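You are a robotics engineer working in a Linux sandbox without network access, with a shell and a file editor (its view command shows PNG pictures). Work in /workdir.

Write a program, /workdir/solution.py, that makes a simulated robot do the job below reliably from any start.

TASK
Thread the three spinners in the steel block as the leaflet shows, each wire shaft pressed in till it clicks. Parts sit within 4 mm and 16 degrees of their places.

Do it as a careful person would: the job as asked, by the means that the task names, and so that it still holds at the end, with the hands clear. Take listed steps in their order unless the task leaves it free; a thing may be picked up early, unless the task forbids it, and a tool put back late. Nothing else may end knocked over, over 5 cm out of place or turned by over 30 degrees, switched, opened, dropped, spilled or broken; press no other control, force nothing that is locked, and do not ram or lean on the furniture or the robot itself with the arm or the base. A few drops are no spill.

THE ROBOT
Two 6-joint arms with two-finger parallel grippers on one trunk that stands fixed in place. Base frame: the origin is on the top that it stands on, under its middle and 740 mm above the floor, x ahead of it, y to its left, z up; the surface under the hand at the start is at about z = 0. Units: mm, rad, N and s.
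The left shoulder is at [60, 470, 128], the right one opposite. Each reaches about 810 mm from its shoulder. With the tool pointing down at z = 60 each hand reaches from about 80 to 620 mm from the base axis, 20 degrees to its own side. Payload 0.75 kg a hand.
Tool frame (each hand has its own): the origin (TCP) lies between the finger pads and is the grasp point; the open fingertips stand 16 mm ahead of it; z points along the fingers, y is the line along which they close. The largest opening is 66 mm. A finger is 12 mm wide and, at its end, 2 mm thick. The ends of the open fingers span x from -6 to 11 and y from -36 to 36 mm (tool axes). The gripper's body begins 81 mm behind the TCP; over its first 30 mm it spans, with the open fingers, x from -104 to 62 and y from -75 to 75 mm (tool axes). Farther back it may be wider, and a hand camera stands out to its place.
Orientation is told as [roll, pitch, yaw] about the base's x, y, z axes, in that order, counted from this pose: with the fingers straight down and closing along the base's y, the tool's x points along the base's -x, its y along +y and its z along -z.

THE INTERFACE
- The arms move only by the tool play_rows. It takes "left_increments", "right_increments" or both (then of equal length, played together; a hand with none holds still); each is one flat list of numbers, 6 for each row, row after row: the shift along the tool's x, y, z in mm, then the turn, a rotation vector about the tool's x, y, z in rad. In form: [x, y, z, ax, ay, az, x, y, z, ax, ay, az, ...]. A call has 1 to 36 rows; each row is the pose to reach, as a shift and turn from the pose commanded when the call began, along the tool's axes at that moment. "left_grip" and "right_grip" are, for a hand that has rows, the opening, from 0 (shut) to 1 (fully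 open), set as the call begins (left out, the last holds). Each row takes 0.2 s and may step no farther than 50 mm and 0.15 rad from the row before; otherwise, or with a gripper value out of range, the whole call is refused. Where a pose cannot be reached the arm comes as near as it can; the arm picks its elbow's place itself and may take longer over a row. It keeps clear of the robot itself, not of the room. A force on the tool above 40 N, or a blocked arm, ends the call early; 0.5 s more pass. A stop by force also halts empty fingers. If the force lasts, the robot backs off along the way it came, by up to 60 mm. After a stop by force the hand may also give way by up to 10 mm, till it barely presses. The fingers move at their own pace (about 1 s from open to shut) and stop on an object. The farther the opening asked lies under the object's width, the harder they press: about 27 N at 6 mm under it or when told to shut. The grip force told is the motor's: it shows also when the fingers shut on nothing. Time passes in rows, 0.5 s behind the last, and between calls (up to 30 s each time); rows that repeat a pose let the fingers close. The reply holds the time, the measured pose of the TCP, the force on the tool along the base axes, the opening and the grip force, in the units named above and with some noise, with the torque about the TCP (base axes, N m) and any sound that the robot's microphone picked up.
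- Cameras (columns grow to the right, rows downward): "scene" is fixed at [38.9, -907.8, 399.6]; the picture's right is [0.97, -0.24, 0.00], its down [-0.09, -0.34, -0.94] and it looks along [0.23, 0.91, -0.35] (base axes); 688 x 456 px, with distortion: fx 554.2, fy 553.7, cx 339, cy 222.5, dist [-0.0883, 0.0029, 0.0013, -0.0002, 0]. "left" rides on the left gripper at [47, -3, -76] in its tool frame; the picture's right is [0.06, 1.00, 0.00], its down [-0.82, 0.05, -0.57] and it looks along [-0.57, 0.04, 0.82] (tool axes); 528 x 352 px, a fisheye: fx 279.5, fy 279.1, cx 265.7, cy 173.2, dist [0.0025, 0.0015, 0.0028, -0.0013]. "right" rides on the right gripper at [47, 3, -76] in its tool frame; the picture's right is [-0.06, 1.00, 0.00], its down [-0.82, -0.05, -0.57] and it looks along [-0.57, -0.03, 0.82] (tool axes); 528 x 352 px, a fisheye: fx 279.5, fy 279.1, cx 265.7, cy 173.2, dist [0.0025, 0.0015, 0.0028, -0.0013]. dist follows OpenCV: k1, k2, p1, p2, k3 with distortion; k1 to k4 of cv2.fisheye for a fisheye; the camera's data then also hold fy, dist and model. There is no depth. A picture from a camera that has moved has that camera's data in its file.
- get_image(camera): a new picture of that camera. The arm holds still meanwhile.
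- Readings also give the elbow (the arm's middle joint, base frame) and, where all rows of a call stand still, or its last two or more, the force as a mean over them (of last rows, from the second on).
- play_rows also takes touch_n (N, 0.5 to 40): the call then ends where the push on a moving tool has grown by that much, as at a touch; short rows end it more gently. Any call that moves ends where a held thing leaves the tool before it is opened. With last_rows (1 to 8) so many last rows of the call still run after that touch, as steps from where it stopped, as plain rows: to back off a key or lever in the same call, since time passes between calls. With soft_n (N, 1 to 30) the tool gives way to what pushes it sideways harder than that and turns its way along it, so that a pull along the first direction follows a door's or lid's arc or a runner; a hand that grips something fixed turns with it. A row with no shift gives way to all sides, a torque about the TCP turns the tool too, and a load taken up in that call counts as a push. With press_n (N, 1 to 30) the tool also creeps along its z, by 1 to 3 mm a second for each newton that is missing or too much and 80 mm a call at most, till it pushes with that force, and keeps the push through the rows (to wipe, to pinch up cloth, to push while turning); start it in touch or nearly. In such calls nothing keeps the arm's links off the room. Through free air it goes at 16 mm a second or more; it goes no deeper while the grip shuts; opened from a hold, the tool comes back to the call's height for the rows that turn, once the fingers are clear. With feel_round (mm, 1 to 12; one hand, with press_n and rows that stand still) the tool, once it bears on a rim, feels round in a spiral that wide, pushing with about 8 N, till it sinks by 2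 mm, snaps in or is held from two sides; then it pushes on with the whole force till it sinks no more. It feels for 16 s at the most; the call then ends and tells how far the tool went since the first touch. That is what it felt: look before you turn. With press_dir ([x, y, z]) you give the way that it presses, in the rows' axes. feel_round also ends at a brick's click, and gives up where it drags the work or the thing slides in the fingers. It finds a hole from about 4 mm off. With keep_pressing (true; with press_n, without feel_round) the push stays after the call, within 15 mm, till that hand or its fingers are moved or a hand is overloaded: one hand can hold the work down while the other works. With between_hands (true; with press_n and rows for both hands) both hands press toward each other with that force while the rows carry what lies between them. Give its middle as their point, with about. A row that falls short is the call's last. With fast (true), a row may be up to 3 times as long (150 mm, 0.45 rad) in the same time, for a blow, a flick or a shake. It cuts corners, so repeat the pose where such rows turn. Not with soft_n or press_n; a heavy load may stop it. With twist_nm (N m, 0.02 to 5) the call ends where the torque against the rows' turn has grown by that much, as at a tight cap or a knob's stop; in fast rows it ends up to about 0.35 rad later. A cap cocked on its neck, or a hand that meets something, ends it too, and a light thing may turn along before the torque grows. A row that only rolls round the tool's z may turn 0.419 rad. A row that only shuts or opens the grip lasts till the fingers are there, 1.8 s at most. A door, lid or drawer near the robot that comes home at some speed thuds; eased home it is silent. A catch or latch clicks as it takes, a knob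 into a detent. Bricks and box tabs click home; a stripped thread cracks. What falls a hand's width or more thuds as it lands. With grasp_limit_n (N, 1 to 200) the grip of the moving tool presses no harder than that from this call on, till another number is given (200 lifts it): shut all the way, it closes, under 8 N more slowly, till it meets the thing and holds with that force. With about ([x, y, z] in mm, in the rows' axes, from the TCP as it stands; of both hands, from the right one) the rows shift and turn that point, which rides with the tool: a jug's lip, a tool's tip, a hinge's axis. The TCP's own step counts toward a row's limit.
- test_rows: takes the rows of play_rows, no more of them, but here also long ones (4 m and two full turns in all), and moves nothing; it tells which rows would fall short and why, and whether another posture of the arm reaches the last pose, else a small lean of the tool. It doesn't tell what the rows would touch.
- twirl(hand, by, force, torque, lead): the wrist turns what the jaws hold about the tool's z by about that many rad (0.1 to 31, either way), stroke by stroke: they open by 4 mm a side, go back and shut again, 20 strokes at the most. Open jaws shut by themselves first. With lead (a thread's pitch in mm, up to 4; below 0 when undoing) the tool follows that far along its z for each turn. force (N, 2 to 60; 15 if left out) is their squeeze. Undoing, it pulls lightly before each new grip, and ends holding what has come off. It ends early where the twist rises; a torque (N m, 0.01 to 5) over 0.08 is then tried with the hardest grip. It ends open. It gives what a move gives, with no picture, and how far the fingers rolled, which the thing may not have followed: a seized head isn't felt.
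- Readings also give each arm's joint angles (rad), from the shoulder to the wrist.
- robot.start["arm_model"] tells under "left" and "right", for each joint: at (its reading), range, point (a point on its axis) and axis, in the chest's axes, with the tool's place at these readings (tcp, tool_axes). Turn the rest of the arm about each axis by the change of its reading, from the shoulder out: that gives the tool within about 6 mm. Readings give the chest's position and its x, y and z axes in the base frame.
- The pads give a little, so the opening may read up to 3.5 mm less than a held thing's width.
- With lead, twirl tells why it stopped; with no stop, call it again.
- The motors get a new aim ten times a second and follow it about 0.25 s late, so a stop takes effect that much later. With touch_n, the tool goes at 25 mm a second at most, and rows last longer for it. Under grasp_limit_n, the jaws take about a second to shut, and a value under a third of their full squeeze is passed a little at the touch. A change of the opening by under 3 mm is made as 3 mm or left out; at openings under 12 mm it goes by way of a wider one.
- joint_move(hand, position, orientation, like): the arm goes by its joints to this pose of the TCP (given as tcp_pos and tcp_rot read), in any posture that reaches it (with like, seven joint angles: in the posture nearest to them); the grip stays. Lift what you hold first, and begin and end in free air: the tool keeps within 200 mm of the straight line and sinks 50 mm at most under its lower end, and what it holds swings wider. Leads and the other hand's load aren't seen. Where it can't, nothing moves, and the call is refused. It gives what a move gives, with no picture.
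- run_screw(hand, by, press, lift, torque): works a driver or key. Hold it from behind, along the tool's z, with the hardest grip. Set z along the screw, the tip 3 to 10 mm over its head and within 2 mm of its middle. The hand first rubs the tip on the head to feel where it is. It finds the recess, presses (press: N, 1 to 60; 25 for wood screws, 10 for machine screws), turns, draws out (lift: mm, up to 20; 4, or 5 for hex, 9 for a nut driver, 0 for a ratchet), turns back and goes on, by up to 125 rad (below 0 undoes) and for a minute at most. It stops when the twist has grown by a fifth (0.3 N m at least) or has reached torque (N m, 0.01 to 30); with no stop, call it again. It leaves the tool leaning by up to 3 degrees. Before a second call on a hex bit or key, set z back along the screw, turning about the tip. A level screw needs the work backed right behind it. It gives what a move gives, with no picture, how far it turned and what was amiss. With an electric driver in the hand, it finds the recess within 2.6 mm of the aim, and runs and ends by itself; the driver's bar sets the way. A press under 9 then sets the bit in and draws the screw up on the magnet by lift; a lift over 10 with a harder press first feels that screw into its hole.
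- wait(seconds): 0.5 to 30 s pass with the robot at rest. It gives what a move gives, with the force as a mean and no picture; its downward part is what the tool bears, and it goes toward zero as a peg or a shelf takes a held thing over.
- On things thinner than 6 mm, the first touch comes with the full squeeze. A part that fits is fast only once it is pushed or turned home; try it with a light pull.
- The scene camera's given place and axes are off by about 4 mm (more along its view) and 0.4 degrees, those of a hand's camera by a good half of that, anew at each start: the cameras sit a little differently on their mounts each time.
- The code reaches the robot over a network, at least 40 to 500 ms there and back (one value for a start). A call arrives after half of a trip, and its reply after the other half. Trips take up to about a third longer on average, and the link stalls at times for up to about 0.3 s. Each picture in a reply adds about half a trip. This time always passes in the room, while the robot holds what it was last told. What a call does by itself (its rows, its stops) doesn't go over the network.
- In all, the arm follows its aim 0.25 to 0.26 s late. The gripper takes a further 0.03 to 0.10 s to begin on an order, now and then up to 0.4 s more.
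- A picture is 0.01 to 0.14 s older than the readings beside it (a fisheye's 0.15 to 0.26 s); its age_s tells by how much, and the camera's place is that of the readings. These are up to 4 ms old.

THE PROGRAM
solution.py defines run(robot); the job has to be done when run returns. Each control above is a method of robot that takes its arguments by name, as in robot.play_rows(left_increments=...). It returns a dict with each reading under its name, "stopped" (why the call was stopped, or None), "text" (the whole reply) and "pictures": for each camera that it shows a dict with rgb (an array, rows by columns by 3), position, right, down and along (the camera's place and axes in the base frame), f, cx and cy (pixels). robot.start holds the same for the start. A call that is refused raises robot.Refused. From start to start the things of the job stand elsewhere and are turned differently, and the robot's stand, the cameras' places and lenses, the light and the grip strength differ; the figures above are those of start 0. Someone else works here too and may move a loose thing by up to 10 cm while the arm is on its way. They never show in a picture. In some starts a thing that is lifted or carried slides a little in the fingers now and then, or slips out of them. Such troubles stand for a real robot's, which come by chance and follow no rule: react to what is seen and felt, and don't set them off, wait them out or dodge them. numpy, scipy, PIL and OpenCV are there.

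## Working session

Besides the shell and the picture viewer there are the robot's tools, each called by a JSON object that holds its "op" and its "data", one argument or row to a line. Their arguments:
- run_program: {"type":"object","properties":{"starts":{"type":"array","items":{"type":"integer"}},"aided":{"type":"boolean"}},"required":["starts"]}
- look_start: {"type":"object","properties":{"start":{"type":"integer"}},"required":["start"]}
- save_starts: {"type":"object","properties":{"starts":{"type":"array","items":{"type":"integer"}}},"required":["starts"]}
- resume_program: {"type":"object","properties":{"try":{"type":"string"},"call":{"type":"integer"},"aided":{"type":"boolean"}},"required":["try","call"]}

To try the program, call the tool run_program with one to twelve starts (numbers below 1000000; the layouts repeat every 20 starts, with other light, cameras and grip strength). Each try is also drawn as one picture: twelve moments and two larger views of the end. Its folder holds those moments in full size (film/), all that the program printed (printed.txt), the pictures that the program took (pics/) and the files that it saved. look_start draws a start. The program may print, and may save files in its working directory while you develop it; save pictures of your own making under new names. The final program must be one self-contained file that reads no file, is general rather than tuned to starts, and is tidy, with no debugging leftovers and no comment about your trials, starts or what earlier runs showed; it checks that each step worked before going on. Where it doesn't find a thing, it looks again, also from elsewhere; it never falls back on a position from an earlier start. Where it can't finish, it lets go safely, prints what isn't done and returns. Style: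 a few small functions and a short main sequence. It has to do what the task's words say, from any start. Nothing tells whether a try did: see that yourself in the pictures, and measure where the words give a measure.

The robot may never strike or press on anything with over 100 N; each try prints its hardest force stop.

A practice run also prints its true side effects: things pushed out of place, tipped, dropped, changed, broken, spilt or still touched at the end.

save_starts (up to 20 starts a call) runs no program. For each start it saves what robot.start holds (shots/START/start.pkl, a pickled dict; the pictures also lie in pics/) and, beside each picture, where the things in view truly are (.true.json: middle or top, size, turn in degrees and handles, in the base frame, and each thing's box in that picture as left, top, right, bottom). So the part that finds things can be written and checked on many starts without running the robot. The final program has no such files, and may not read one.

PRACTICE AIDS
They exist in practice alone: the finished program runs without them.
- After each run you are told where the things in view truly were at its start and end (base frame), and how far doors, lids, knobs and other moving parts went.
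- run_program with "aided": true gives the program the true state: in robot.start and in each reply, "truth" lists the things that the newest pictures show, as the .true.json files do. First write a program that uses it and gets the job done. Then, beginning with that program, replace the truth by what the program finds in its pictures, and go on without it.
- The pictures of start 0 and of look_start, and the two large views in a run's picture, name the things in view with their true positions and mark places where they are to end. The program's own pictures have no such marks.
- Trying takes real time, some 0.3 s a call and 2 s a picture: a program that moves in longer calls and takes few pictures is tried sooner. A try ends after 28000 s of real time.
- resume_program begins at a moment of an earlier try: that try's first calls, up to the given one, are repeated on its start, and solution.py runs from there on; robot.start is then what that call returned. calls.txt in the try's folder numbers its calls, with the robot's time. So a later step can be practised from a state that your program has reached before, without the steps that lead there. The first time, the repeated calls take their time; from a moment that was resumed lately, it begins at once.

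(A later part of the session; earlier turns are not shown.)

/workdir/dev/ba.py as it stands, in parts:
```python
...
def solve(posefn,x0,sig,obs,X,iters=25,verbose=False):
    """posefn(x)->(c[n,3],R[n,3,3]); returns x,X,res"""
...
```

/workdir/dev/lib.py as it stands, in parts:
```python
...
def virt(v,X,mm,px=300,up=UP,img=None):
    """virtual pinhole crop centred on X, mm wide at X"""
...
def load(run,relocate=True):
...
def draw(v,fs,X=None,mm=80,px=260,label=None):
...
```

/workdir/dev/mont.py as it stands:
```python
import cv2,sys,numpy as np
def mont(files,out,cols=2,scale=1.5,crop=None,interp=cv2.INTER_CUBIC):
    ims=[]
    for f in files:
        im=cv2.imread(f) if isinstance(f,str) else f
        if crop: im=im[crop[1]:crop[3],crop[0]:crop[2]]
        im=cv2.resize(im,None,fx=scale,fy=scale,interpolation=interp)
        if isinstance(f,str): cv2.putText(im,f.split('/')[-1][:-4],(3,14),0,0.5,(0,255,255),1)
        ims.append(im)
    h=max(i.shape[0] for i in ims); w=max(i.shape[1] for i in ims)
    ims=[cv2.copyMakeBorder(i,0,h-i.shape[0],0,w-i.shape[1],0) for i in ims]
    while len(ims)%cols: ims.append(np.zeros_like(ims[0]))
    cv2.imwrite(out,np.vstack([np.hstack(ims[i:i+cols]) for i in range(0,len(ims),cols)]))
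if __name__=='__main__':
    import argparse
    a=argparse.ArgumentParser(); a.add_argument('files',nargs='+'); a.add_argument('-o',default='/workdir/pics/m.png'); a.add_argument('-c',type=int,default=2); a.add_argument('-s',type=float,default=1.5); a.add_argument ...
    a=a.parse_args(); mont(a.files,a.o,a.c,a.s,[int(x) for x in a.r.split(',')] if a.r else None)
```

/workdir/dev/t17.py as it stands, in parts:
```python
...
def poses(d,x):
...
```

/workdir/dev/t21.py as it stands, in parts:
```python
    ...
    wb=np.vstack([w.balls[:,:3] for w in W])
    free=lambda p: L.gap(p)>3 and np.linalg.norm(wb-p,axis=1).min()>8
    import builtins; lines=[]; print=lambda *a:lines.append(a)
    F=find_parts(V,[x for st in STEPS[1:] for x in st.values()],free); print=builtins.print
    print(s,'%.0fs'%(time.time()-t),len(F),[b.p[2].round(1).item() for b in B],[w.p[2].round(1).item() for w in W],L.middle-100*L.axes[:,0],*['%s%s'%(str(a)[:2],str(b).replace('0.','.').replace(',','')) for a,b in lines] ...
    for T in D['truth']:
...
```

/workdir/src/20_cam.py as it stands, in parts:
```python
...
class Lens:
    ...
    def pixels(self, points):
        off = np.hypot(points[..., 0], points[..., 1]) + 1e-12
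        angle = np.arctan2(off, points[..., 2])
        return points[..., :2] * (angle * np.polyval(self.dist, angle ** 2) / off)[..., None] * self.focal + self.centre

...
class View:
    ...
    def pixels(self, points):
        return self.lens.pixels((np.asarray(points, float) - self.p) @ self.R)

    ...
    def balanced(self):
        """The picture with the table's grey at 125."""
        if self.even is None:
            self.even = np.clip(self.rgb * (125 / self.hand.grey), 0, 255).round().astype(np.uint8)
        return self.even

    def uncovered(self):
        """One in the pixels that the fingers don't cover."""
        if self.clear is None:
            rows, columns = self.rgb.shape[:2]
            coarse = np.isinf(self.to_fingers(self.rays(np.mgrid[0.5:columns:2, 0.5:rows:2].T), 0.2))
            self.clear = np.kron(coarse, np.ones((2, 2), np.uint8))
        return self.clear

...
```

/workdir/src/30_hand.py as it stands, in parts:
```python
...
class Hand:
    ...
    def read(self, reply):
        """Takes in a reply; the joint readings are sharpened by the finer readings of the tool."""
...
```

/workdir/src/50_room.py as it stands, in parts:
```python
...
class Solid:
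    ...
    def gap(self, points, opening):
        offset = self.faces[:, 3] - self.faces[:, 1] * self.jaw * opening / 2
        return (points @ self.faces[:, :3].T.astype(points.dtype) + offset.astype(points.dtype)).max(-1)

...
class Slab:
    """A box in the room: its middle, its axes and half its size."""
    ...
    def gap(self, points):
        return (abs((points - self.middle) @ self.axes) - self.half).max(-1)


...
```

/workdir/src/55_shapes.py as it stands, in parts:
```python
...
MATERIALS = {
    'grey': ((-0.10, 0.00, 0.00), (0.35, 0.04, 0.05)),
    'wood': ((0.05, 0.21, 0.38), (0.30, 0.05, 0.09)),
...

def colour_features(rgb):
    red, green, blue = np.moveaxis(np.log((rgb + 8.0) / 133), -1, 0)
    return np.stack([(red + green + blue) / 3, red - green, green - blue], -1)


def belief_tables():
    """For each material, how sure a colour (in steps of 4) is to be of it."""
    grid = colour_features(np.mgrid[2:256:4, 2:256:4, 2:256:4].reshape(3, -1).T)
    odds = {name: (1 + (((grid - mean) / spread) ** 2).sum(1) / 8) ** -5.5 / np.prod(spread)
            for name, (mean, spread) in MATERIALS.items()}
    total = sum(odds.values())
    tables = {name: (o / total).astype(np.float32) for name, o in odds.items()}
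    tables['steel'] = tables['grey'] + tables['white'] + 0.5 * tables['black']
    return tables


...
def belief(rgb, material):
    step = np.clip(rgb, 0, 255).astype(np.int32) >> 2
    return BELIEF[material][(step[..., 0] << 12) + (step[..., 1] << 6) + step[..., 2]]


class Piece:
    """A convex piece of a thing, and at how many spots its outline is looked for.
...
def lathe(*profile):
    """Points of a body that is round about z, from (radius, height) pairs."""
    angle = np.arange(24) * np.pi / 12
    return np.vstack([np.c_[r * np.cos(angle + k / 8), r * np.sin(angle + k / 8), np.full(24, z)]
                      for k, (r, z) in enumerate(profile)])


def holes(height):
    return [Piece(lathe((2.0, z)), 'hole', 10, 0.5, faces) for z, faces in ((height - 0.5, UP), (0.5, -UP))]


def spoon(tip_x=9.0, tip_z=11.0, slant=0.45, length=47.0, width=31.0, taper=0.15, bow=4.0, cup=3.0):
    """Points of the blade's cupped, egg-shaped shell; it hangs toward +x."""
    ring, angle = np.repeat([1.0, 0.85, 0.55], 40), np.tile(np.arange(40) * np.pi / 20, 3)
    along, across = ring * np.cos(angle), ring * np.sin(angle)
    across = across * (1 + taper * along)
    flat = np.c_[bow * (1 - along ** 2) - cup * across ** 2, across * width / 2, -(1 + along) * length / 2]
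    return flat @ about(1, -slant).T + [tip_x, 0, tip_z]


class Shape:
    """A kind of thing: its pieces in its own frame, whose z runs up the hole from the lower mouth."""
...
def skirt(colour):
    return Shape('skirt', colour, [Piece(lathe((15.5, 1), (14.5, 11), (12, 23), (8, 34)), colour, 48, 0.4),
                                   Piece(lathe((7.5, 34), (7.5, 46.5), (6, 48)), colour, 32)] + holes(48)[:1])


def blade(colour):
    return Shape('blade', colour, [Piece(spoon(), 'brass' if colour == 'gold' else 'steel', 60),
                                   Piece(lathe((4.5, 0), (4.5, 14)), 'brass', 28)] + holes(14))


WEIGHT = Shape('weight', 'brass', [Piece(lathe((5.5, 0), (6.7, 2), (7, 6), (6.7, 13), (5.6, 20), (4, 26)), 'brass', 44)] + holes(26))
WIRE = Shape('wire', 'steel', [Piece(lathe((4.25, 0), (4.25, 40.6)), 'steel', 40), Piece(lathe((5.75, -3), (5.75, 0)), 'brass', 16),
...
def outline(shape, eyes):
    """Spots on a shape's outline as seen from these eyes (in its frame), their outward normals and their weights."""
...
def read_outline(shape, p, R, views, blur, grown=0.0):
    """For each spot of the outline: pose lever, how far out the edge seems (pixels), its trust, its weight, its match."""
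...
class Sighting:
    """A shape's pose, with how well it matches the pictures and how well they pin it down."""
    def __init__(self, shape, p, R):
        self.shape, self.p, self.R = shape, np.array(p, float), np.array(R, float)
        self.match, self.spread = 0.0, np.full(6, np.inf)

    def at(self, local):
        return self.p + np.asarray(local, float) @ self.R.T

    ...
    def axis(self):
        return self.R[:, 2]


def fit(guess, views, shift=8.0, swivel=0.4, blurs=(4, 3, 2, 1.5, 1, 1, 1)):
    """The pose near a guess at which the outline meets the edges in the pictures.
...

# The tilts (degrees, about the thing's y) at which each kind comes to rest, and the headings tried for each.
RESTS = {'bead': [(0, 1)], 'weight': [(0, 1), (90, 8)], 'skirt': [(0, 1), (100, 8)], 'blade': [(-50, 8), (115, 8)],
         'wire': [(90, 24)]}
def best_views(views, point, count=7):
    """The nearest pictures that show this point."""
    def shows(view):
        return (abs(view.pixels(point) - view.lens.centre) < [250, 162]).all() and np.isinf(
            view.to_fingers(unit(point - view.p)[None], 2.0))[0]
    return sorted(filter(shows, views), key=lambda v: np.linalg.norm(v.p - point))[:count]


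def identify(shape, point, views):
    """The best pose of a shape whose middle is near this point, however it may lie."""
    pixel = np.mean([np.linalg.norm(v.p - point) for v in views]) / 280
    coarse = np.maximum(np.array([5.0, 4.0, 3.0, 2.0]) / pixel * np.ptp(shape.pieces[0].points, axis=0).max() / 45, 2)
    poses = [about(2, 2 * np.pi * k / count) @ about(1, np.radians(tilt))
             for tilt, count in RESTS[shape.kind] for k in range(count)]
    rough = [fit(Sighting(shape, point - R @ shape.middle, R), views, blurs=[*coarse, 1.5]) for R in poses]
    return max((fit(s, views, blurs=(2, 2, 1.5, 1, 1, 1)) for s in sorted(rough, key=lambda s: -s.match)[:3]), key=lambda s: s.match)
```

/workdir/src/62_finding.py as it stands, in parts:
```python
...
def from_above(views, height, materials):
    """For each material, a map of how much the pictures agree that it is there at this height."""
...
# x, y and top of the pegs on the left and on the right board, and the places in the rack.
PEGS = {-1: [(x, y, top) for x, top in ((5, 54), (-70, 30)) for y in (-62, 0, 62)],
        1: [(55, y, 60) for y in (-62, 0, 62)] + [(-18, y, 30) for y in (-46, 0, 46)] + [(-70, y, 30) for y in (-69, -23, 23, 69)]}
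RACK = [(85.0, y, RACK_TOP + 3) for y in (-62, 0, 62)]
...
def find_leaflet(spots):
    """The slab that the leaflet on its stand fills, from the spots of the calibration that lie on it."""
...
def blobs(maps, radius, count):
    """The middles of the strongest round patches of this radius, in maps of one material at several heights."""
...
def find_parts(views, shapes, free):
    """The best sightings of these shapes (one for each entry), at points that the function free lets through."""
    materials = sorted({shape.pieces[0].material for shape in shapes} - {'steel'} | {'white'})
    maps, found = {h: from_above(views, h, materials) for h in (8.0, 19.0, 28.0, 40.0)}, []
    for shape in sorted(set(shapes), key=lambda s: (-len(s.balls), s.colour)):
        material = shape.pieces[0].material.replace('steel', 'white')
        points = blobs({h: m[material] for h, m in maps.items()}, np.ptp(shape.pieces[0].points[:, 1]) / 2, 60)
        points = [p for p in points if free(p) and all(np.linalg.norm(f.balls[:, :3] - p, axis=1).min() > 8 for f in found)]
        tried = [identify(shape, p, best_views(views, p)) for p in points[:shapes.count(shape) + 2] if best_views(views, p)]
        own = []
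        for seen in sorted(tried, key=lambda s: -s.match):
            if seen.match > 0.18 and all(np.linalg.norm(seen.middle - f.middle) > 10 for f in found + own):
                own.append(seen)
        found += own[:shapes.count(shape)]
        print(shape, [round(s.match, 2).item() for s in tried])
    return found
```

```bash
cd /workdir && python3 - <<'E'
p='src/55_shapes.py'; s=open(p).read()
a=s.index("    'grey': (("); b=s.index("}\n\n\ndef colour_features")
s=s[:a]+"""    'grey': ((-0.10, 0.00, 0.00), (0.35, 0.03, 0.035)),
    'wood': ((0.02, 0.17, 0.31), (0.28, 0.035, 0.07)),
    'white': ((0.40, 0.02, 0.03), (0.18, 0.03, 0.045)),
    'black': ((-0.90, 0.07, 0.09), (0.32, 0.07, 0.11)),
    'brass': ((-0.32, 0.25, 0.77), (0.38, 0.06, 0.17)),
    'purple': ((-0.45, 0.30, -0.57), (0.40, 0.08, 0.17)),
    'green': ((-0.64, -0.28, 0.90), (0.42, 0.11, 0.25)),
    'orange': ((-0.66, 0.66, 0.68), (0.42, 0.11, 0.22)),
    'red': ((-0.50, 0.93, 0.14), (0.32, 0.19, 0.10)),
    'yellow': ((-0.06, 0.14, 1.05), (0.25, 0.035, 0.22)),
"""+s[b:]
s=s.replace('''    total = sum(odds.values())
    tables = {name: (o / total).astype(np.float32) for name, o in odds.items()}
    tables['steel'] = tables['grey'] + tables['white'] + 0.5 * tables['black']
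''','''    total = sum(odds.values())
    tables = {name: (o / total).astype(np.float32) for name, o in odds.items()}
    tables['steel'] = tables['grey'] + tables['white'] + 0.5 * tables['black']
    tables['silver'] = 0.3 * tables['grey'] + tables['white']
''')
s=s.replace("'brass' if colour == 'gold' else 'steel', 60)","'brass' if colour == 'gold' else 'silver', 60)")
s=s.replace('''# The tilts (degrees''','''def contrast(seen, views):
    """How much more the inside of a sighting's outline has its colour than what lies round it."""
    piece, inside, outside = seen.shape.pieces[0], [], []
    spots, normals = (a[:, :piece.spots] for a in outline(seen.shape, (np.array([v.p for v in views]) - seen.p) @ seen.R)[:2])
    for view, rim, out in zip(views, spots, normals):
        rings = [(inside, seen.shape.middle + share * (rim - seen.shape.middle)) for share in (0.35, 0.7)]
        for beliefs, points in rings + [(outside, rim + 3 * out)]:
            where = view.pixels(seen.at(points))[None].astype(np.float32)
            clear = cv2.remap(view.uncovered(), where, None, cv2.INTER_NEAREST) > 0
            beliefs.extend(belief(cv2.remap(view.balanced(), where, None, cv2.INTER_LINEAR)[clear], piece.material))
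    return (np.sum(inside) / (len(inside) + 1)) * (1 - np.sum(outside) / (len(outside) + 1))


# The tilts (degrees''')
s=s.replace('''    return max((fit(s, views, blurs=(2, 2, 1.5, 1, 1, 1)) for s in sorted(rough, key=lambda s: -s.match)[:3]), key=lambda s: s.match)
''','''    fine = [fit(s, views, blurs=(2, 2, 1.5, 1, 1, 1)) for s in sorted(rough, key=lambda s: -s.match)[:3]]
    for seen in fine:
        seen.score = seen.match * contrast(seen, views)
    return max(fine, key=lambda s: s.score)
''')
s=s.replace("self.match, self.spread = 0.0, np.full(6, np.inf)","self.match, self.score, self.spread = 0.0, 0.0, np.full(6, np.inf)")
open(p,'w').write(s)
p='src/62_finding.py'; s=open(p).read()
s=s.replace("""    materials = sorted({shape.pieces[0].material for shape in shapes} - {'steel'} | {'white'})
""","""    materials = sorted({shape.pieces[0].material for shape in shapes})
""").replace("shape.pieces[0].material.replace('steel', 'white')","shape.pieces[0].material").replace("key=lambda s: -s.match):","key=lambda s: -s.score):").replace("seen.match > 0.18","seen.score > 0.05").replace("round(s.match, 2)","round(s.score, 2)")
open(p,'w').write(s)
E
cd dev && sed -i 's/import builtins; lines=\[\]; print=lambda \*a:lines.append(a)/import builtins; lines=[]; globals()["print"]=lambda *a:lines.append(a)/' t21.py && python3 - <<'E'
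s=open('t21.py').read()
s=s.replace('''    import builtins; lines=[]; globals()["print"]=lambda *a:lines.append(a)\n''','')
s=s.replace("; print=builtins.print","").replace(""",*['%s%s'%(str(a)[:2],str(b).replace('0.','.').replace(',','')) for a,b in lines])""",")")
s=s.replace("free=lambda p: L.gap(p)>3 and","free=lambda p: L.gap(p)>3 and Slab(B[2].at([0,0,11]),B[2].R,(130,30,11)).gap(p)>0 and min(Slab(b.at([-101,0,0]),b.R,(6,45,14)).gap(p) for b in B[:2])>0 and")
open('t21.py','w').write(s)
E
sed -i "s/print(shape, \[round(s.score, 2).item() for s in tried\])/print(str(shape)[:2], *[int(100 * s.score) for s in tried], end=' | ')/" ../src/62_finding.py
(python3 t21.py 0 1 2 3 4 5 > /tmp/a & python3 t21.py 6 7 8 9 10 11 > /tmp/b; wait; cat /tmp/a /tmp/b)
```

```text
gr 58 | or 58 17 1 | pu 54 1 | go 39 29 3 8 | si 16 22 18 | br 58 45 44 9 10 | bl 55 9 19 | pu 76 28 27 | re 67 70 1 1 | wh 48 45 39 40 | ye 41 2 1 | 0 8s 16 [2.5, 2.8, 2.3] [31.4, 32.4, 31.7] [ 505.56   72.55    0.  ]
   BAD gold blade 105 46 120 0.50
gr 53 0 | or 59 0 0 | pu 61 0 | go 39 26 11 13 | si 26 21 17 | br 73 67 70 18 5 | bl 54 44 39 | pu 80 29 26 | re 75 73 7 1 | wh 42 40 23 33 | ye 46 3 2 | 1 8s 16 [3.1, 3.2, 2.6] [31.7, 31.7, 30.9] [509.09 -85.99   0.  ]
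gr 61 | or 65 0 4 | pu 64 1 | go 29 21 17 14 | si 28 23 13 | br 66 64 67 16 9 | bl 57 19 23 | pu 57 6 2 | re 67 51 64 51 | wh 34 33 39 22 | ye 44 0 0 | 2 8s 16 [1.0, 0.9, 0.4] [28.7, 29.0, 29.2] [ 467.48   31.03    0.  ]
gr 50 | or 62 0 0 | pu 60 1 | go 48 47 10 10 | si 35 22 23 | br 48 54 51 24 12 | bl 61 17 16 | pu 83 1 1 | re 80 79 | wh 55 57 35 22 | ye 51 4 1 | 3 8s 16 [1.1, 0.8, 0.3] [30.0, 28.1, 28.2] [515.76 -83.78   0.  ]
gr 56 | or 65 0 0 | pu 55 1 | go 30 25 12 6 | si 22 18 19 | br 57 71 32 22 11 | bl 58 14 13 | pu 67 35 77 | re 77 74 74 0 | wh 39 28 21 10 | ye 47 5 1 | 4 8s 16 [0.8, 0.2, 0.4] [30.3, 29.2, 28.9] [481.47 -45.3    0.  ]
   BAD gold blade 84 62 30 0.48
   BAD brass weight 1 78 90 0.55
gr 62 14 | or 65 0 0 | pu 57 0 | go 35 39 5 4 | si 35 25 13 | br 62 50 45 9 8 | bl 58 15 9 | pu 60 6 8 | re 77 56 56 | wh 53 48 7 11 | ye 49 2 0 | 5 8s 16 [0.7, -0.2, -0.6] [28.5, 28.5, 27.7] [ 458.79   79.1     0.  ]
gr 57 | or 57 0 0 | pu 54 0 | go 45 35 6 2 | si 37 18 3 | br 55 42 22 13 17 | bl 60 20 22 | pu 56 29 29 | re 78 75 75 1 | wh 42 34 19 29 | ye 55 7 13 | 6 8s 16 [2.5, 0.2, 1.0] [31.4, 30.2, 30.2] [ 443.41    9.84    0.  ]
gr 53 | or 58 0 0 | pu 51 1 | go 53 26 8 8 | si 20 21 21 | br 62 52 21 14 13 | bl 62 19 16 | pu 85 3 3 | re 83 83 2 1 | wh 61 59 19 7 | ye 61 3 1 | 7 7s 16 [0.2, 0.4, -0.4] [26.0, 27.4, 27.4] [ 511.93   20.38    0.  ]
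   BAD gold blade 105 44 45 0.51
gr 56 0 | or 61 0 0 | pu 64 0 | go 37 33 6 17 | si 30 21 17 | br 67 54 46 21 20 | bl 48 11 12 | pu 60 26 4 | re 78 52 77 73 | wh 38 32 21 23 | ye 57 4 57 | 8 8s 16 [1.5, 0.7, 0.4] [29.6, 28.2, 28.4] [466.96  -0.67   0.  ]
gr 54 | or 67 0 0 | pu 57 1 | go 31 25 7 8 | si 34 22 8 | br 62 54 45 18 5 | bl 58 10 8 | pu 83 1 10 | re 78 75 2 0 | wh 55 44 23 21 | ye 51 0 0 | 9 8s 16 [-0.3, -0.0, -1.3] [27.8, 28.1, 27.1] [ 506.24   17.53    0.  ]
   BAD gold blade 3 103 45 0.46
gr 57 | or 48 0 0 | pu 55 1 | go 33 36 4 4 | si 20 4 4 | br 55 44 49 7 6 | bl 62 4 11 | pu 79 1 5 | re 77 74 0 0 | wh 47 52 18 12 | ye 48 1 0 | 10 8s 16 [-1.0, -1.3, -2.5] [26.7, 25.8, 25.6] [ 500.45   21.84    0.  ]
gr 49 | or 63 0 0 | pu 50 1 | go 37 36 13 10 | si 34 22 22 | br 69 67 54 12 8 | bl 54 3 12 | pu 78 8 1 | re 76 69 0 | wh 52 50 39 36 | ye 43 10 2 | 11 7s 16 [1.9, 0.3, -0.2] [30.4, 30.9, 30.3] [475.61 -15.44   0.  ]
   BAD orange skirt 17 105 102 0.71
```

```bash
cd /workdir && python3 - <<'E'
p='src/55_shapes.py'; s=open(p).read()
a=s.index("def contrast("); b=s.index("# The tilts (degrees")
s=s[:a]+'''def share_of(material, points, views):
    """The share of these points (a set for each picture) that show this material."""
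    beliefs = []
    for view, own in zip(views, points):
        where = view.pixels(own)[None].astype(np.float32)
        clear = cv2.remap(view.uncovered(), where, None, cv2.INTER_NEAREST) > 0
        beliefs.extend(belief(cv2.remap(view.balanced(), where, None, cv2.INTER_LINEAR)[clear], material))
    return (np.sum(beliefs) + 0.3) / (len(beliefs) + 1)


def contrast(seen, views):
    """How well a sighting's pieces are filled with their colours, and what lies round the main piece is not."""
    spots, normals, _ = outline(seen.shape, (np.array([v.p for v in views]) - seen.p) @ seen.R)
    main, filled = seen.shape.pieces[0], []
    for piece, rim in zip(seen.shape.pieces, np.split(spots, np.cumsum([p.spots for p in seen.shape.pieces]), 1)):
        if piece.faces is None:
            middle = piece.points.mean(0)
            filled.append(share_of(piece.material, seen.at(middle + np.hstack([0.3 * (rim - middle), 0.7 * (rim - middle)])), views))
    return np.prod(filled) ** (1 / len(filled)) * (1 - share_of(main.material, seen.at(spots + 3 * normals)[:, :main.spots], views))


'''+s[b:]
open(p,'w').write(s)
E
cd dev; (python3 t21.py 0 1 2 3 4 5 > /tmp/a & python3 t21.py 6 7 8 9 10 11 > /tmp/b; wait; cat /tmp/a /tmp/b | sed 's/.*| go/go/; s/| br.*| \([0-9]* [0-9]*s\).*/\1/')
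cat > t24.py <<'E'
from lib import *
ims=[]
for s,X in ((0,None),(9,None),(4,None)):
    V,H,D=load('026_start%d'%s); F=pickle.load(open('found%d.pkl'%s,'rb'))
    for n,p,R in F:
        if 'blade' in n:
            f=Sighting(GOLD,p,R); ims+=[draw(v,f,mm=75,px=170) for v in best_views(V,f.middle,3)]
mont(ims,'../pics/m.png',9,1.0)
E
python3 t24.py; ls ../runs | tr '\n' ' '
```

```text
go 36 24 2 6 | si 10 1 0 0 7s
go 33 26 4 7 | si 10 11 1 1 8s
   BAD gold blade 86 59 60 0.51
go 29 25 11 15 | si 17 1 2 2 8s
go 46 40 10 0 | si 36 1 1 3 7s
go 31 26 10 5 | si 1 19 17 4 8s
   BAD brass weight 1 78 90 0.55
go 37 37 4 8 | si 18 1 1 5 9s
go 45 37 4 1 | si 28 3 0 6 7s
go 48 32 3 13 | si 14 1 1 7 7s
go 36 37 12 4 | si 21 21 1 8 7s
   BAD brass weight 122 1 0 0.64
   BAD gold blade 74 61 45 0.56
go 27 29 4 12 | si 31 1 9 9 7s
   BAD gold blade 3 103 45 0.46
go 27 37 7 8 | si 16 2 1 10 8s
go 39 36 11 7 | si 27 1 1 11 9s
   BAD orange skirt 17 105 102 0.71
002_start1 003_start0 005_start1 005_start2 006_start1 006_start12 006_start9 007_start1 007_start9 008_start9 009_start9 010_start9 011_start9 012_start9 013_start9 014_start9 015_start9 016_start9 017_start9 018_start9 019_start9 020_start9 021_start9 022_start9 023_start9 024_start0 024_start1 025_start0 026_start0 026_start1 026_start10 026_start11 026_start2 026_start3 026_start4 026_start5 026_start6 026_start7 026_start8 026_start9 
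```

View /workdir/pics/m.png

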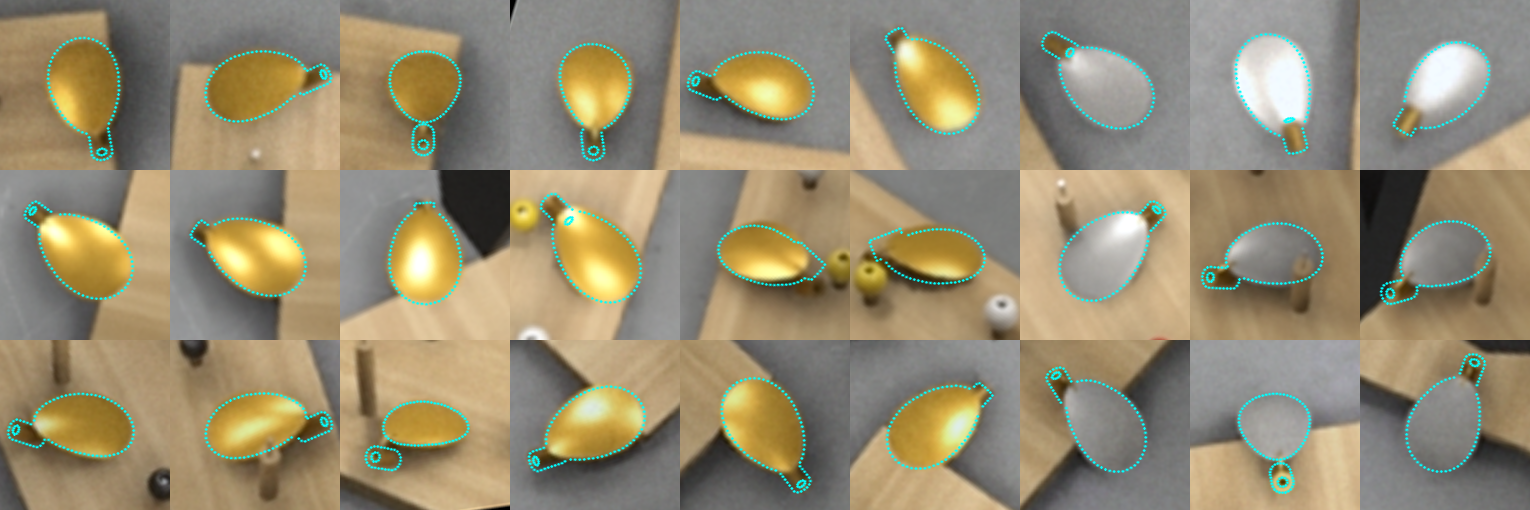

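```bash
cd /workdir/dev && cat > refine.py <<'E'
from lib import *
def refine(make,x0,sd,inst,iters=5):
    """inst: list of (colour,p,R,views)"""
    x=np.array(x0,float); sd=np.array(sd,float); poses=[(p,R) for c,p,R,vs in inst]
    for it in range(iters):
        Sh={c:[make(c,x+d) for d in np.vstack([np.zeros(len(x)),np.diag(sd*.05)])] for c in {i[0] for i in inst}}
        N=np.eye(len(x)); g=-(x-x0)/sd; M=[]
        for k,(c,_,_,vs) in enumerate(inst):
            sh=Sh[c][0]; f=fit(Sighting(sh,*poses[k]),vs,blurs=(2,1.5,1,1)); poses[k]=(f.p,f.R); M.append(f.match)
            lev,off,tr,w,_=read_outline(sh,f.p,f.R,vs,1.2); eyes=(np.array([v.p for v in vs])-f.p)@f.R
            sp,nr,_=outline(sh,eyes); px=np.linalg.norm(sp-eyes[:,None],axis=-1)/280
            J=np.stack([((outline(s2,eyes)[0]-sp)*nr).sum(-1)/px/.05 for s2 in Sh[c][1:]],-1).reshape(-1,len(x)); J=np.clip(J,-30,30)
            L=np.c_[lev.reshape(-1,6),np.ones(len(J))]; W=(tr*w).ravel()/1.44; r=off.ravel()
            LL=np.linalg.inv(L.T*W@L+np.diag([.01]*3+[3]*3+[25])); JL=J.T*W@L
            N+=J.T*W@J-JL@LL@JL.T; g+=J.T*W@r-JL@LL@(L.T*W@r)
        x+=np.linalg.solve(N,g)*sd; print('%.3f'%np.mean(M),x)
    print('   +-',np.sqrt(np.diag(np.linalg.inv(N)))*sd)
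    return x,poses
def mblade(c,x): return Shape('blade',c,[Piece(spoon(*x[:8]),'brass' if c=='gold' else 'silver',60),Piece(lathe((x[8],0),(x[8],x[9])),'brass',28)]+holes(x[9]))
BL=([9,11,.45,47,31,.15,4,3,4.5,14],[2,2,.1,2,2,.1,2,2,.5,.3])
def mweight(c,x): return Shape('weight',c,[Piece(lathe(*zip(x[:6],np.array([0,2,6,13,20,26])*x[6]/26)),'brass',44)]+holes(x[6]))
WE=([5.5,6.7,7,6.7,5.6,4,26],[1,1,1,1,1,1,.5])
def mskirt(c,x): return Shape('skirt',c,[Piece(lathe((x[0],x[7]),(x[1],11),(x[2],23),(x[3],x[6])),c,48,.4),Piece(lathe((x[4],x[6]),(x[4],46.5),(x[5],48)),c,32)]+holes(48)[:1])
SK=([15.5,14.5,12,8,7.5,6,34,1],[1,1,1,1,1,1,2,1])
def mbead(c,x):
    h=np.linspace(-x[1],x[1],11); return Shape('bead',c,[Piece(lathe(*zip(np.sqrt(x[0]**2-h**2),h+6)),c,32)]+holes(12))
BE=([6.5,6],[.3,.1])
if __name__=='__main__':
    I=pickle.load(open('inst.pkl','rb')); VV={s:load('026_start%d'%s)[0] for s in range(12)}
    for kind,mk,P in (('blade',mblade,BL),('weight',mweight,WE),('skirt',mskirt,SK)):
        inst=[(o[2],o[3],o[4],best_views(VV[o[0]],o[3])) for o in I if o[1]==kind and o[5]>.35 and abs(np.degrees(np.arccos(o[4][2,2]))-o[6]['tilt'])<10]
        print(kind,len(inst)); refine(mk,*P,inst)
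E
time python3 refine.py
```

```text
blade 32
0.508 [  7.62  10.81   0.46  46.26  31.66   0.18   3.89   3.18   3.17  13.82]
0.531 [  7.37   9.64   0.47  46.16  32.28   0.19   3.54   3.16   3.28  12.53]
0.534 [  7.33   9.     0.47  45.81  32.29   0.19   3.49   3.16   3.25  12.05]
0.535 [  7.36   8.94   0.48  45.68  32.27   0.2    3.41   3.13   3.23  11.93]
0.535 [  7.41   8.89   0.49  45.63  32.27   0.2    3.34   3.09   3.22  11.83]
   +- [ 0.08  0.16  0.    0.08  0.06  0.    0.08  0.07  0.04  0.16]
weight 33
0.648 [  5.51   6.63   6.99   6.73   5.81   3.83  24.68]
0.649 [  5.44   6.53   6.92   6.71   5.8    2.52  25.29]
0.653 [  5.35   6.43   6.91   6.72   5.81   2.5   25.43]
0.652 [  5.3    6.41   6.9    6.71   5.79   2.27  25.5 ]
0.652 [  5.26   6.45   6.88   6.71   5.75   2.28  25.54]
   +- [ 0.12  0.03  0.01  0.04  0.01  0.01  0.16]
skirt 35
0.663 [ 15.07  14.54  12.     7.51   7.46   5.95  34.99   2.54]
0.676 [ 14.37  14.55  11.96   7.49   7.37   6.14  34.86   3.09]
0.682 [ 14.04  14.73  11.93   7.66   7.41   6.15  34.73   2.76]
0.682 [ 13.95  14.74  11.93   7.9    7.41   6.26  34.33   2.64]
0.682 [ 13.94  14.72  12.01   7.85   7.43   6.25  34.42   2.66]
   +- [ 0.08  0.01  0.05  0.39  0.03  0.04  0.78  0.17]
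real	0m26.840s
user	0m26.502s
sys	0m0.425s
```

```bash
cd /workdir/dev && cat > t25.py <<'E'
from refine import *
V,H,D=load('017_start9'); print([(v.tag,v.hand.side) for v in V])
F=pickle.load(open('found9.pkl','rb')); ims=[]
x=[7.41,8.89,.49,45.63,32.27,.2,3.34,3.09,3.22,11.83]
for n,p,R in F:
    if 'blade' in n:
        sh=mblade(n.split()[0],x); X=Sighting(sh,p,R).middle; vs=best_views(V,X,5)
        if np.linalg.norm(vs[0].p-X)>150: continue
        f=max([identify(sh,X+np.random.normal(size=3)*3,vs) for _ in range(3)],key=lambda f:f.score); print(n,f.match,f.p,np.degrees(np.arccos(f.axis[2])),[int(np.linalg.norm(v.p-X)) for v in vs])
        ims+=[virt(v,f.at([3,0,6]),36,250,img=np.clip(v.balanced()*1.5,0,255).astype(np.uint8))[0] for v in vs[:3]]+[draw(v,f,X=f.at([3,0,6]),mm=36,px=250) for v in vs[:3]]
mont(ims,'../pics/m.png',6,1.0)
E
python3 t25.py
```

```text
[('weight', -1), ('weight_up', -1), ('skirt_up', -1), ('hole', -1), ('hole', -1), ('wire60', -1), ('wire100', -1), ('wire160', -1), ('wire160', -1), ('wire160', -1), ('wire60', -1), ('bead', 1), ('blade60', 1), ('blade60', 1), ('blade60', 1), ('blade60', 1), ('blade45', 1), ('blade45', 1), ('blade45', 1), ('blade45', 1), ('silver', 1), ('silver', 1)]
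gold blade 0.5835460504208829 [ 443.92 -373.7     2.9 ] 59.24255271844814 [106, 114, 119, 121, 149]
gold blade 0.4774269739411503 [ 292.12 -372.78   13.91] 43.99059608257161 [106, 110, 123, 124, 130]
silver blade 0.354779349855452 [ 341.96 -340.23   13.9 ] 43.709092263973034 [134, 149, 167, 172, 186]
```

View /workdir/pics/m.png

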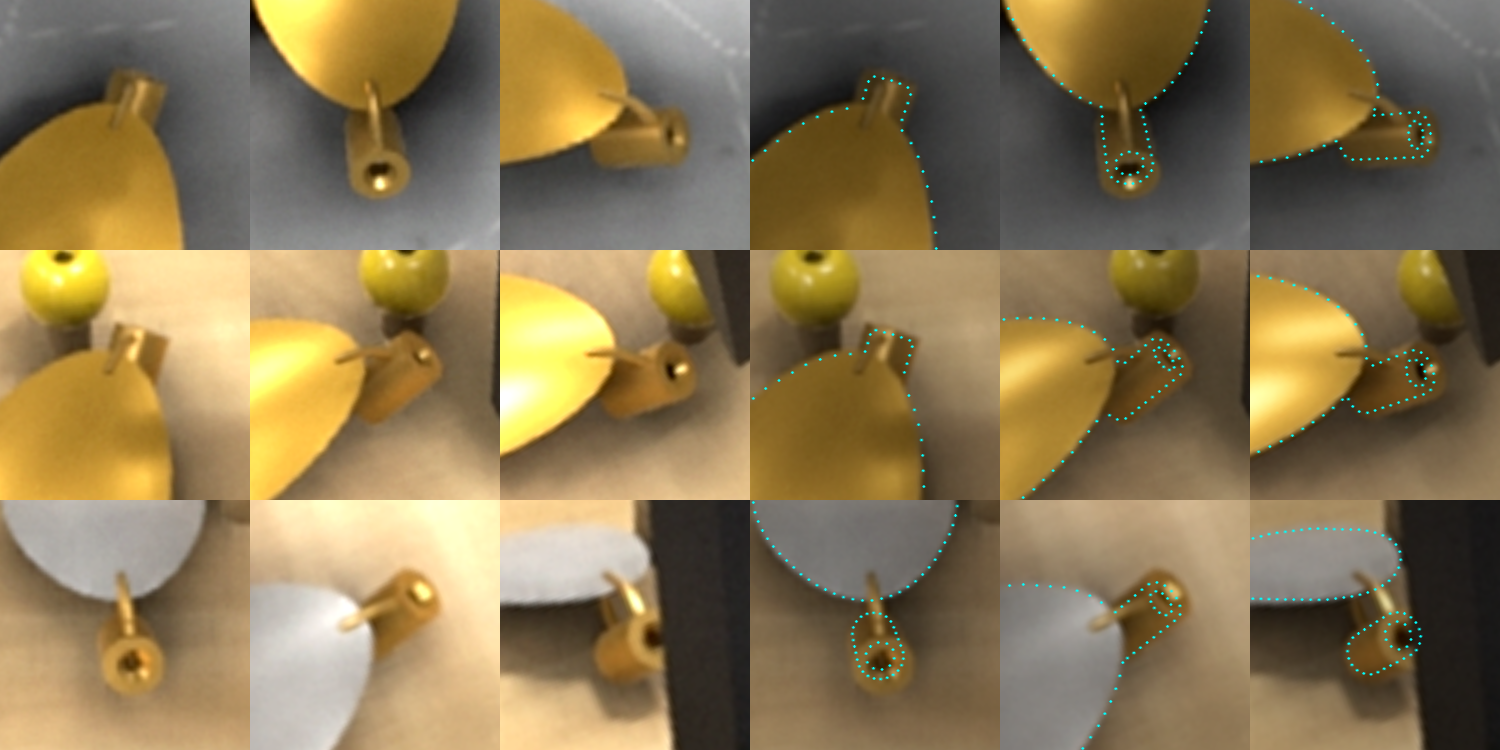

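```bash
cd /workdir/dev && cat > t25.py <<'E'
from refine import *
V,H,D=load('017_start9')
F=pickle.load(open('found9.pkl','rb')); ims=[]; inst=[]
x=[8.5,10.,.48,45.7,32.2,.2,3.4,3.1,4.5,14]
for n,p,R in F:
    if 'blade' in n:
        sh=mblade(n.split()[0],x); X=Sighting(sh,p,R).middle; vs=best_views(V,X,7)
        f=max([identify(sh,X+np.random.normal(size=3)*3,vs) for _ in range(3)],key=lambda f:f.score); inst.append((sh.colour,f.p,f.R,vs))
x,poses=refine(mblade,x,[2,2,.1,2,2,.1,2,2,.01,.01],inst*3,8)
for (c,_,_,vs),(p,R) in zip(inst,poses):
    f=fit(Sighting(mblade(c,x),p,R),vs,blurs=(1.5,1,1)); print(f.match,np.degrees(np.arccos(f.axis[2])),f.at(f.shape.points)[:,2].min(),np.ptp(f.shape.points,axis=0))
    ims+=[draw(v,f,X=f.at([14,0,-6]),mm=64,px=300) for v in vs[:5]]
mont(ims,'../pics/m.png',5,1.0)
E
python3 t25.py
```

```text
0.471 [  8.    10.43   0.48  46.41  32.81   0.2    3.04   2.87   4.48  13.99]
0.489 [  7.9   10.42   0.47  46.5   33.     0.2    2.95   2.82   4.48  14.  ]
0.490 [  7.81  10.43   0.47  46.51  33.     0.2    2.89   2.69   4.48  14.  ]
0.491 [  7.73  10.4    0.48  46.52  32.98   0.2    2.95   2.69   4.48  14.  ]
0.491 [  7.74  10.48   0.48  46.54  33.03   0.21   2.9    2.65   4.48  14.  ]
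0.491 [  7.74  10.54   0.49  46.56  32.99   0.21   2.86   2.66   4.48  14.  ]
0.491 [  7.75  10.52   0.49  46.53  33.     0.21   2.92   2.73   4.48  14.  ]
0.492 [  7.76  10.54   0.49  46.53  32.97   0.21   2.93   2.74   4.48  14.  ]
   +- [ 0.07  0.07  0.    0.06  0.06  0.    0.07  0.07  0.01  0.01]
0.576577118337316 59.806798601750266 -1.9876429046933892 [ 33.99  33.62  44.59]
0.5011674823260512 44.95869498150044 9.528214290850993 [ 33.99  33.62  44.59]
0.3973655283678158 44.509572765079916 9.470021324886325 [ 33.99  33.62  44.59]
```

View /workdir/pics/m.png

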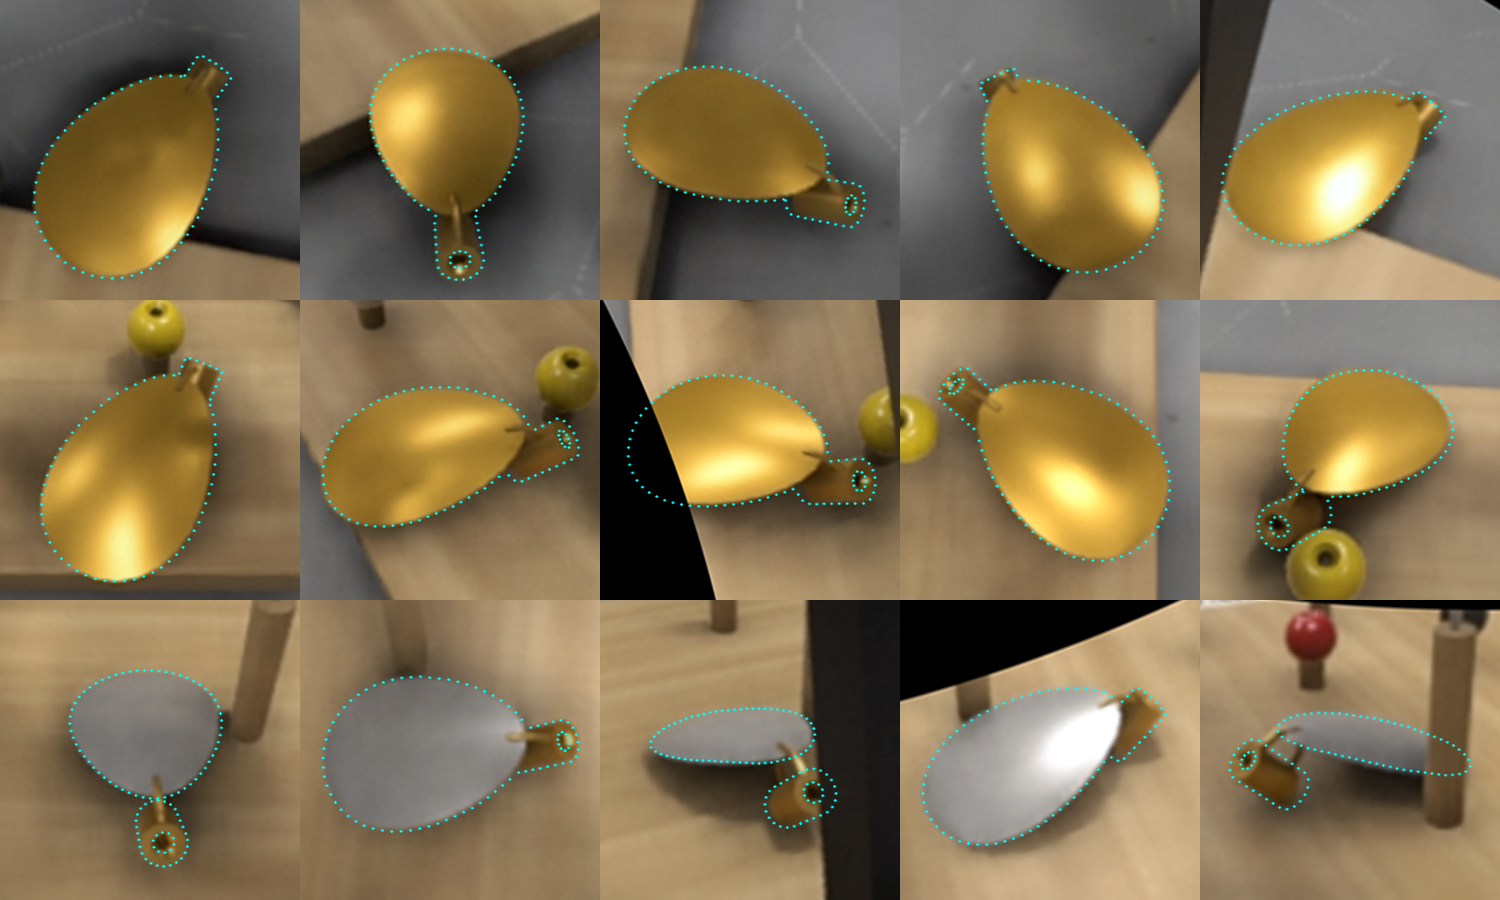

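```bash
cd /workdir && python3 - <<'E'
p='src/55_shapes.py'; s=open(p).read()
s=s.replace("tip_x=9.0, tip_z=11.0, slant=0.45, length=47.0, width=31.0, taper=0.15, bow=4.0, cup=3.0","tip_x=7.75, tip_z=10.5, slant=0.49, length=46.4, width=32.7, taper=0.21, bow=2.9, cup=2.7")
s=s.replace("(15.5, 1), (14.5, 11), (12, 23), (8, 34)","(14.3, 2.5), (14.8, 11), (12, 23), (7.9, 34)")
s=s.replace("(5.5, 0), (6.7, 2), (7, 6), (6.7, 13), (5.6, 20), (4, 26)","(5.4, 0), (6.5, 2), (7, 6), (6.8, 13), (5.9, 20), (3.2, 26)")
s=s.replace("'blade': [(-50, 8), (115, 8)]","'blade': [(-50, 10), (120, 10)]")
open(p,'w').write(s)
p='src/62_finding.py'; s=open(p).read()
s=s.replace("key=lambda s: (-len(s.balls), s.colour))","key=lambda s: (s.kind == 'bead', s is SILVER, s is WEIGHT, str(s)))")
s=s.replace("((5, 54), (-70, 30))","((5, 70), (-70, 32))").replace("(55, y, 60)","(55, y, 78)")
open(p,'w').write(s)
E
cd dev; (python3 t21.py 0 1 2 3 4 5 > /tmp/a & python3 t21.py 6 7 8 9 10 11 > /tmp/b; wait; cat /tmp/a /tmp/b | sed 's/| bl.*| \([0-9]* [0-9]*s\).*/\1/')
cat > t24.py <<'E'
from lib import *
ims=[]
for s,name in [a.split(':') for a in sys.argv[1:]]:
    V,H,D=load('026_start'+s); F=pickle.load(open('found%s.pkl'%s,'rb'))
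    for n,p,R in F:
        if name in n:
            f=Sighting(GOLD if 'blade' in n else WEIGHT,p,R); ims+=[draw(v,f,mm=75,px=170) for v in best_views(V,f.middle,3)]
mont(ims,'../pics/m.png',9,1.0)
E
```

```text
go 38 25 7 10 | gr 61 | or 58 21 2 | pu 53 6 | br 59 47 45 11 11 | si 11 1 0 0 9s
go 28 33 2 6 | gr 55 0 | or 61 0 0 | pu 63 4 2 | br 73 68 70 18 7 | si 11 8 0 1 9s
go 31 26 13 7 | gr 60 | or 67 0 7 | pu 67 4 | br 66 65 67 6 17 | si 17 1 1 2 9s
go 48 42 5 0 | gr 44 | or 63 0 1 | pu 64 6 | br 49 55 51 27 14 | si 37 1 1 3 8s
go 33 29 8 4 | gr 58 | or 63 1 0 | pu 58 5 | br 57 71 32 24 20 | si 1 19 21 4 9s
   BAD gold blade 84 61 30 0.50
   BAD brass weight 1 79 90 0.55
go 40 39 3 9 | gr 63 11 | or 62 0 0 | pu 59 5 | br 62 50 47 11 9 | si 18 1 1 5 9s
go 48 36 4 1 | gr 56 | or 57 0 0 | pu 56 3 | br 56 42 22 13 14 | si 28 1 0 6 10s
go 50 37 4 14 | gr 55 | or 55 0 0 | pu 53 3 | br 62 53 21 11 15 | si 14 1 1 7 9s
go 36 40 2 4 | gr 61 0 | or 64 0 1 | pu 65 3 | br 69 54 48 23 9 | si 21 18 1 8 9s
go 28 30 7 11 | gr 57 | or 65 0 0 | pu 59 5 | br 63 55 44 12 7 | si 31 1 1 9 9s
go 28 38 7 9 | gr 58 | or 50 0 0 | pu 55 2 | br 55 44 49 13 9 | si 17 2 2 10 8s
go 42 36 12 6 | gr 53 | or 63 0 0 | pu 51 6 | br 69 69 55 12 14 | si 28 1 1 11 9s
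   BAD orange skirt 17 104 102 0.72
```

```bash
cd /workdir/dev && python3 t24.py 4:blade 1:blade 6:weight 7:weight && cat > t26.py <<'E'
from lib import *
ims=[]
for s in (4,1,8):
    V,H,D=load('026_start%d'%s)
    m={h:from_above(V,h,['silver'])['silver'] for h in (8.,19.,28.,40.)}; P=blobs(m,16,14); L=find_leaflet(D['spots']); P=[p for p in P if L.gap(p)>3]
    print(s,[(t['centre'],t['tilt']) for t in D['truth'] if 'blade' in t['name']])
    for p in P[:7]:
        f=identify(SILVER,p,best_views(V,p)); print(p,f.middle,'%.2f %.2f'%(f.match,f.score))
        if f.score>.07: ims+=[draw(v,f,mm=75,px=170) for v in best_views(V,f.middle,3)]
a=cv2.imread('../pics/m.png'); mont(ims,'../pics/m.png',9,1.0); cv2.imwrite('../pics/m.png',np.vstack([a,cv2.imread('../pics/m.png')]))
E
python3 t26.py
```

```text
4 [([365.0, -281.0, 11.0], 30), ([375.0, -196.0, 9.0], 60), ([276.0, -219.0, 17.0], 45)]
[ 246.  283.   19.] [ 248.58  288.9     9.26] 0.36 0.02
[ 366. -284.   19.] [ 370.64 -282.68   13.6 ] 0.38 0.19
[ 150. -278.    8.] [ 149.78 -281.12    5.13] 0.30 0.01
[ 243.  232.   19.] [ 239.05  227.33   26.48] 0.38 0.22
[ 159. -338.    8.] [ 159.14 -335.89    8.2 ] 0.37 0.02
[ 198. -371.   40.] [ 184.18 -387.61   21.57] 0.23 0.05
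1 [([366.0, -393.0, 9.0], 60), ([460.0, -356.0, 7.0], 61), ([385.0, -197.0, 9.0], 60)]
[ 348. -386.   19.] [ 352.74 -391.29   18.57] 0.42 0.11
[ 255.  295.   19.] [ 259.06  300.83   10.79] 0.35 0.08
[ 192. -317.   19.] [ 194.69 -322.03   18.18] 0.29 0.01
[ 210. -368.    8.] [ 210.76 -367.93    8.33] 0.27 0.01
8 [([175.0, -112.0, 5.0], 45), ([403.0, -327.0, 8.0], 120), ([241.0, -131.0, 9.0], 60), ([224.0, -267.0, 33.0], 0)]
[ 180. -119.    8.] [ 178.75 -115.9     8.16] 0.54 0.21
[ 192.  214.   19.] [ 200.53  210.92   19.09] 0.38 0.18
[ 138. -332.    8.] [ 152.45 -329.1    18.92] 0.32 0.07
[ 189.  262.    8.] [ 189.46  266.9    12.84] 0.35 0.01
[ 123. -284.   19.] [ 122.85 -289.3    11.44] 0.44 0.01
[ 189. -359.   28.] [ 195.   -359.89   29.43] 0.28 0.06
```

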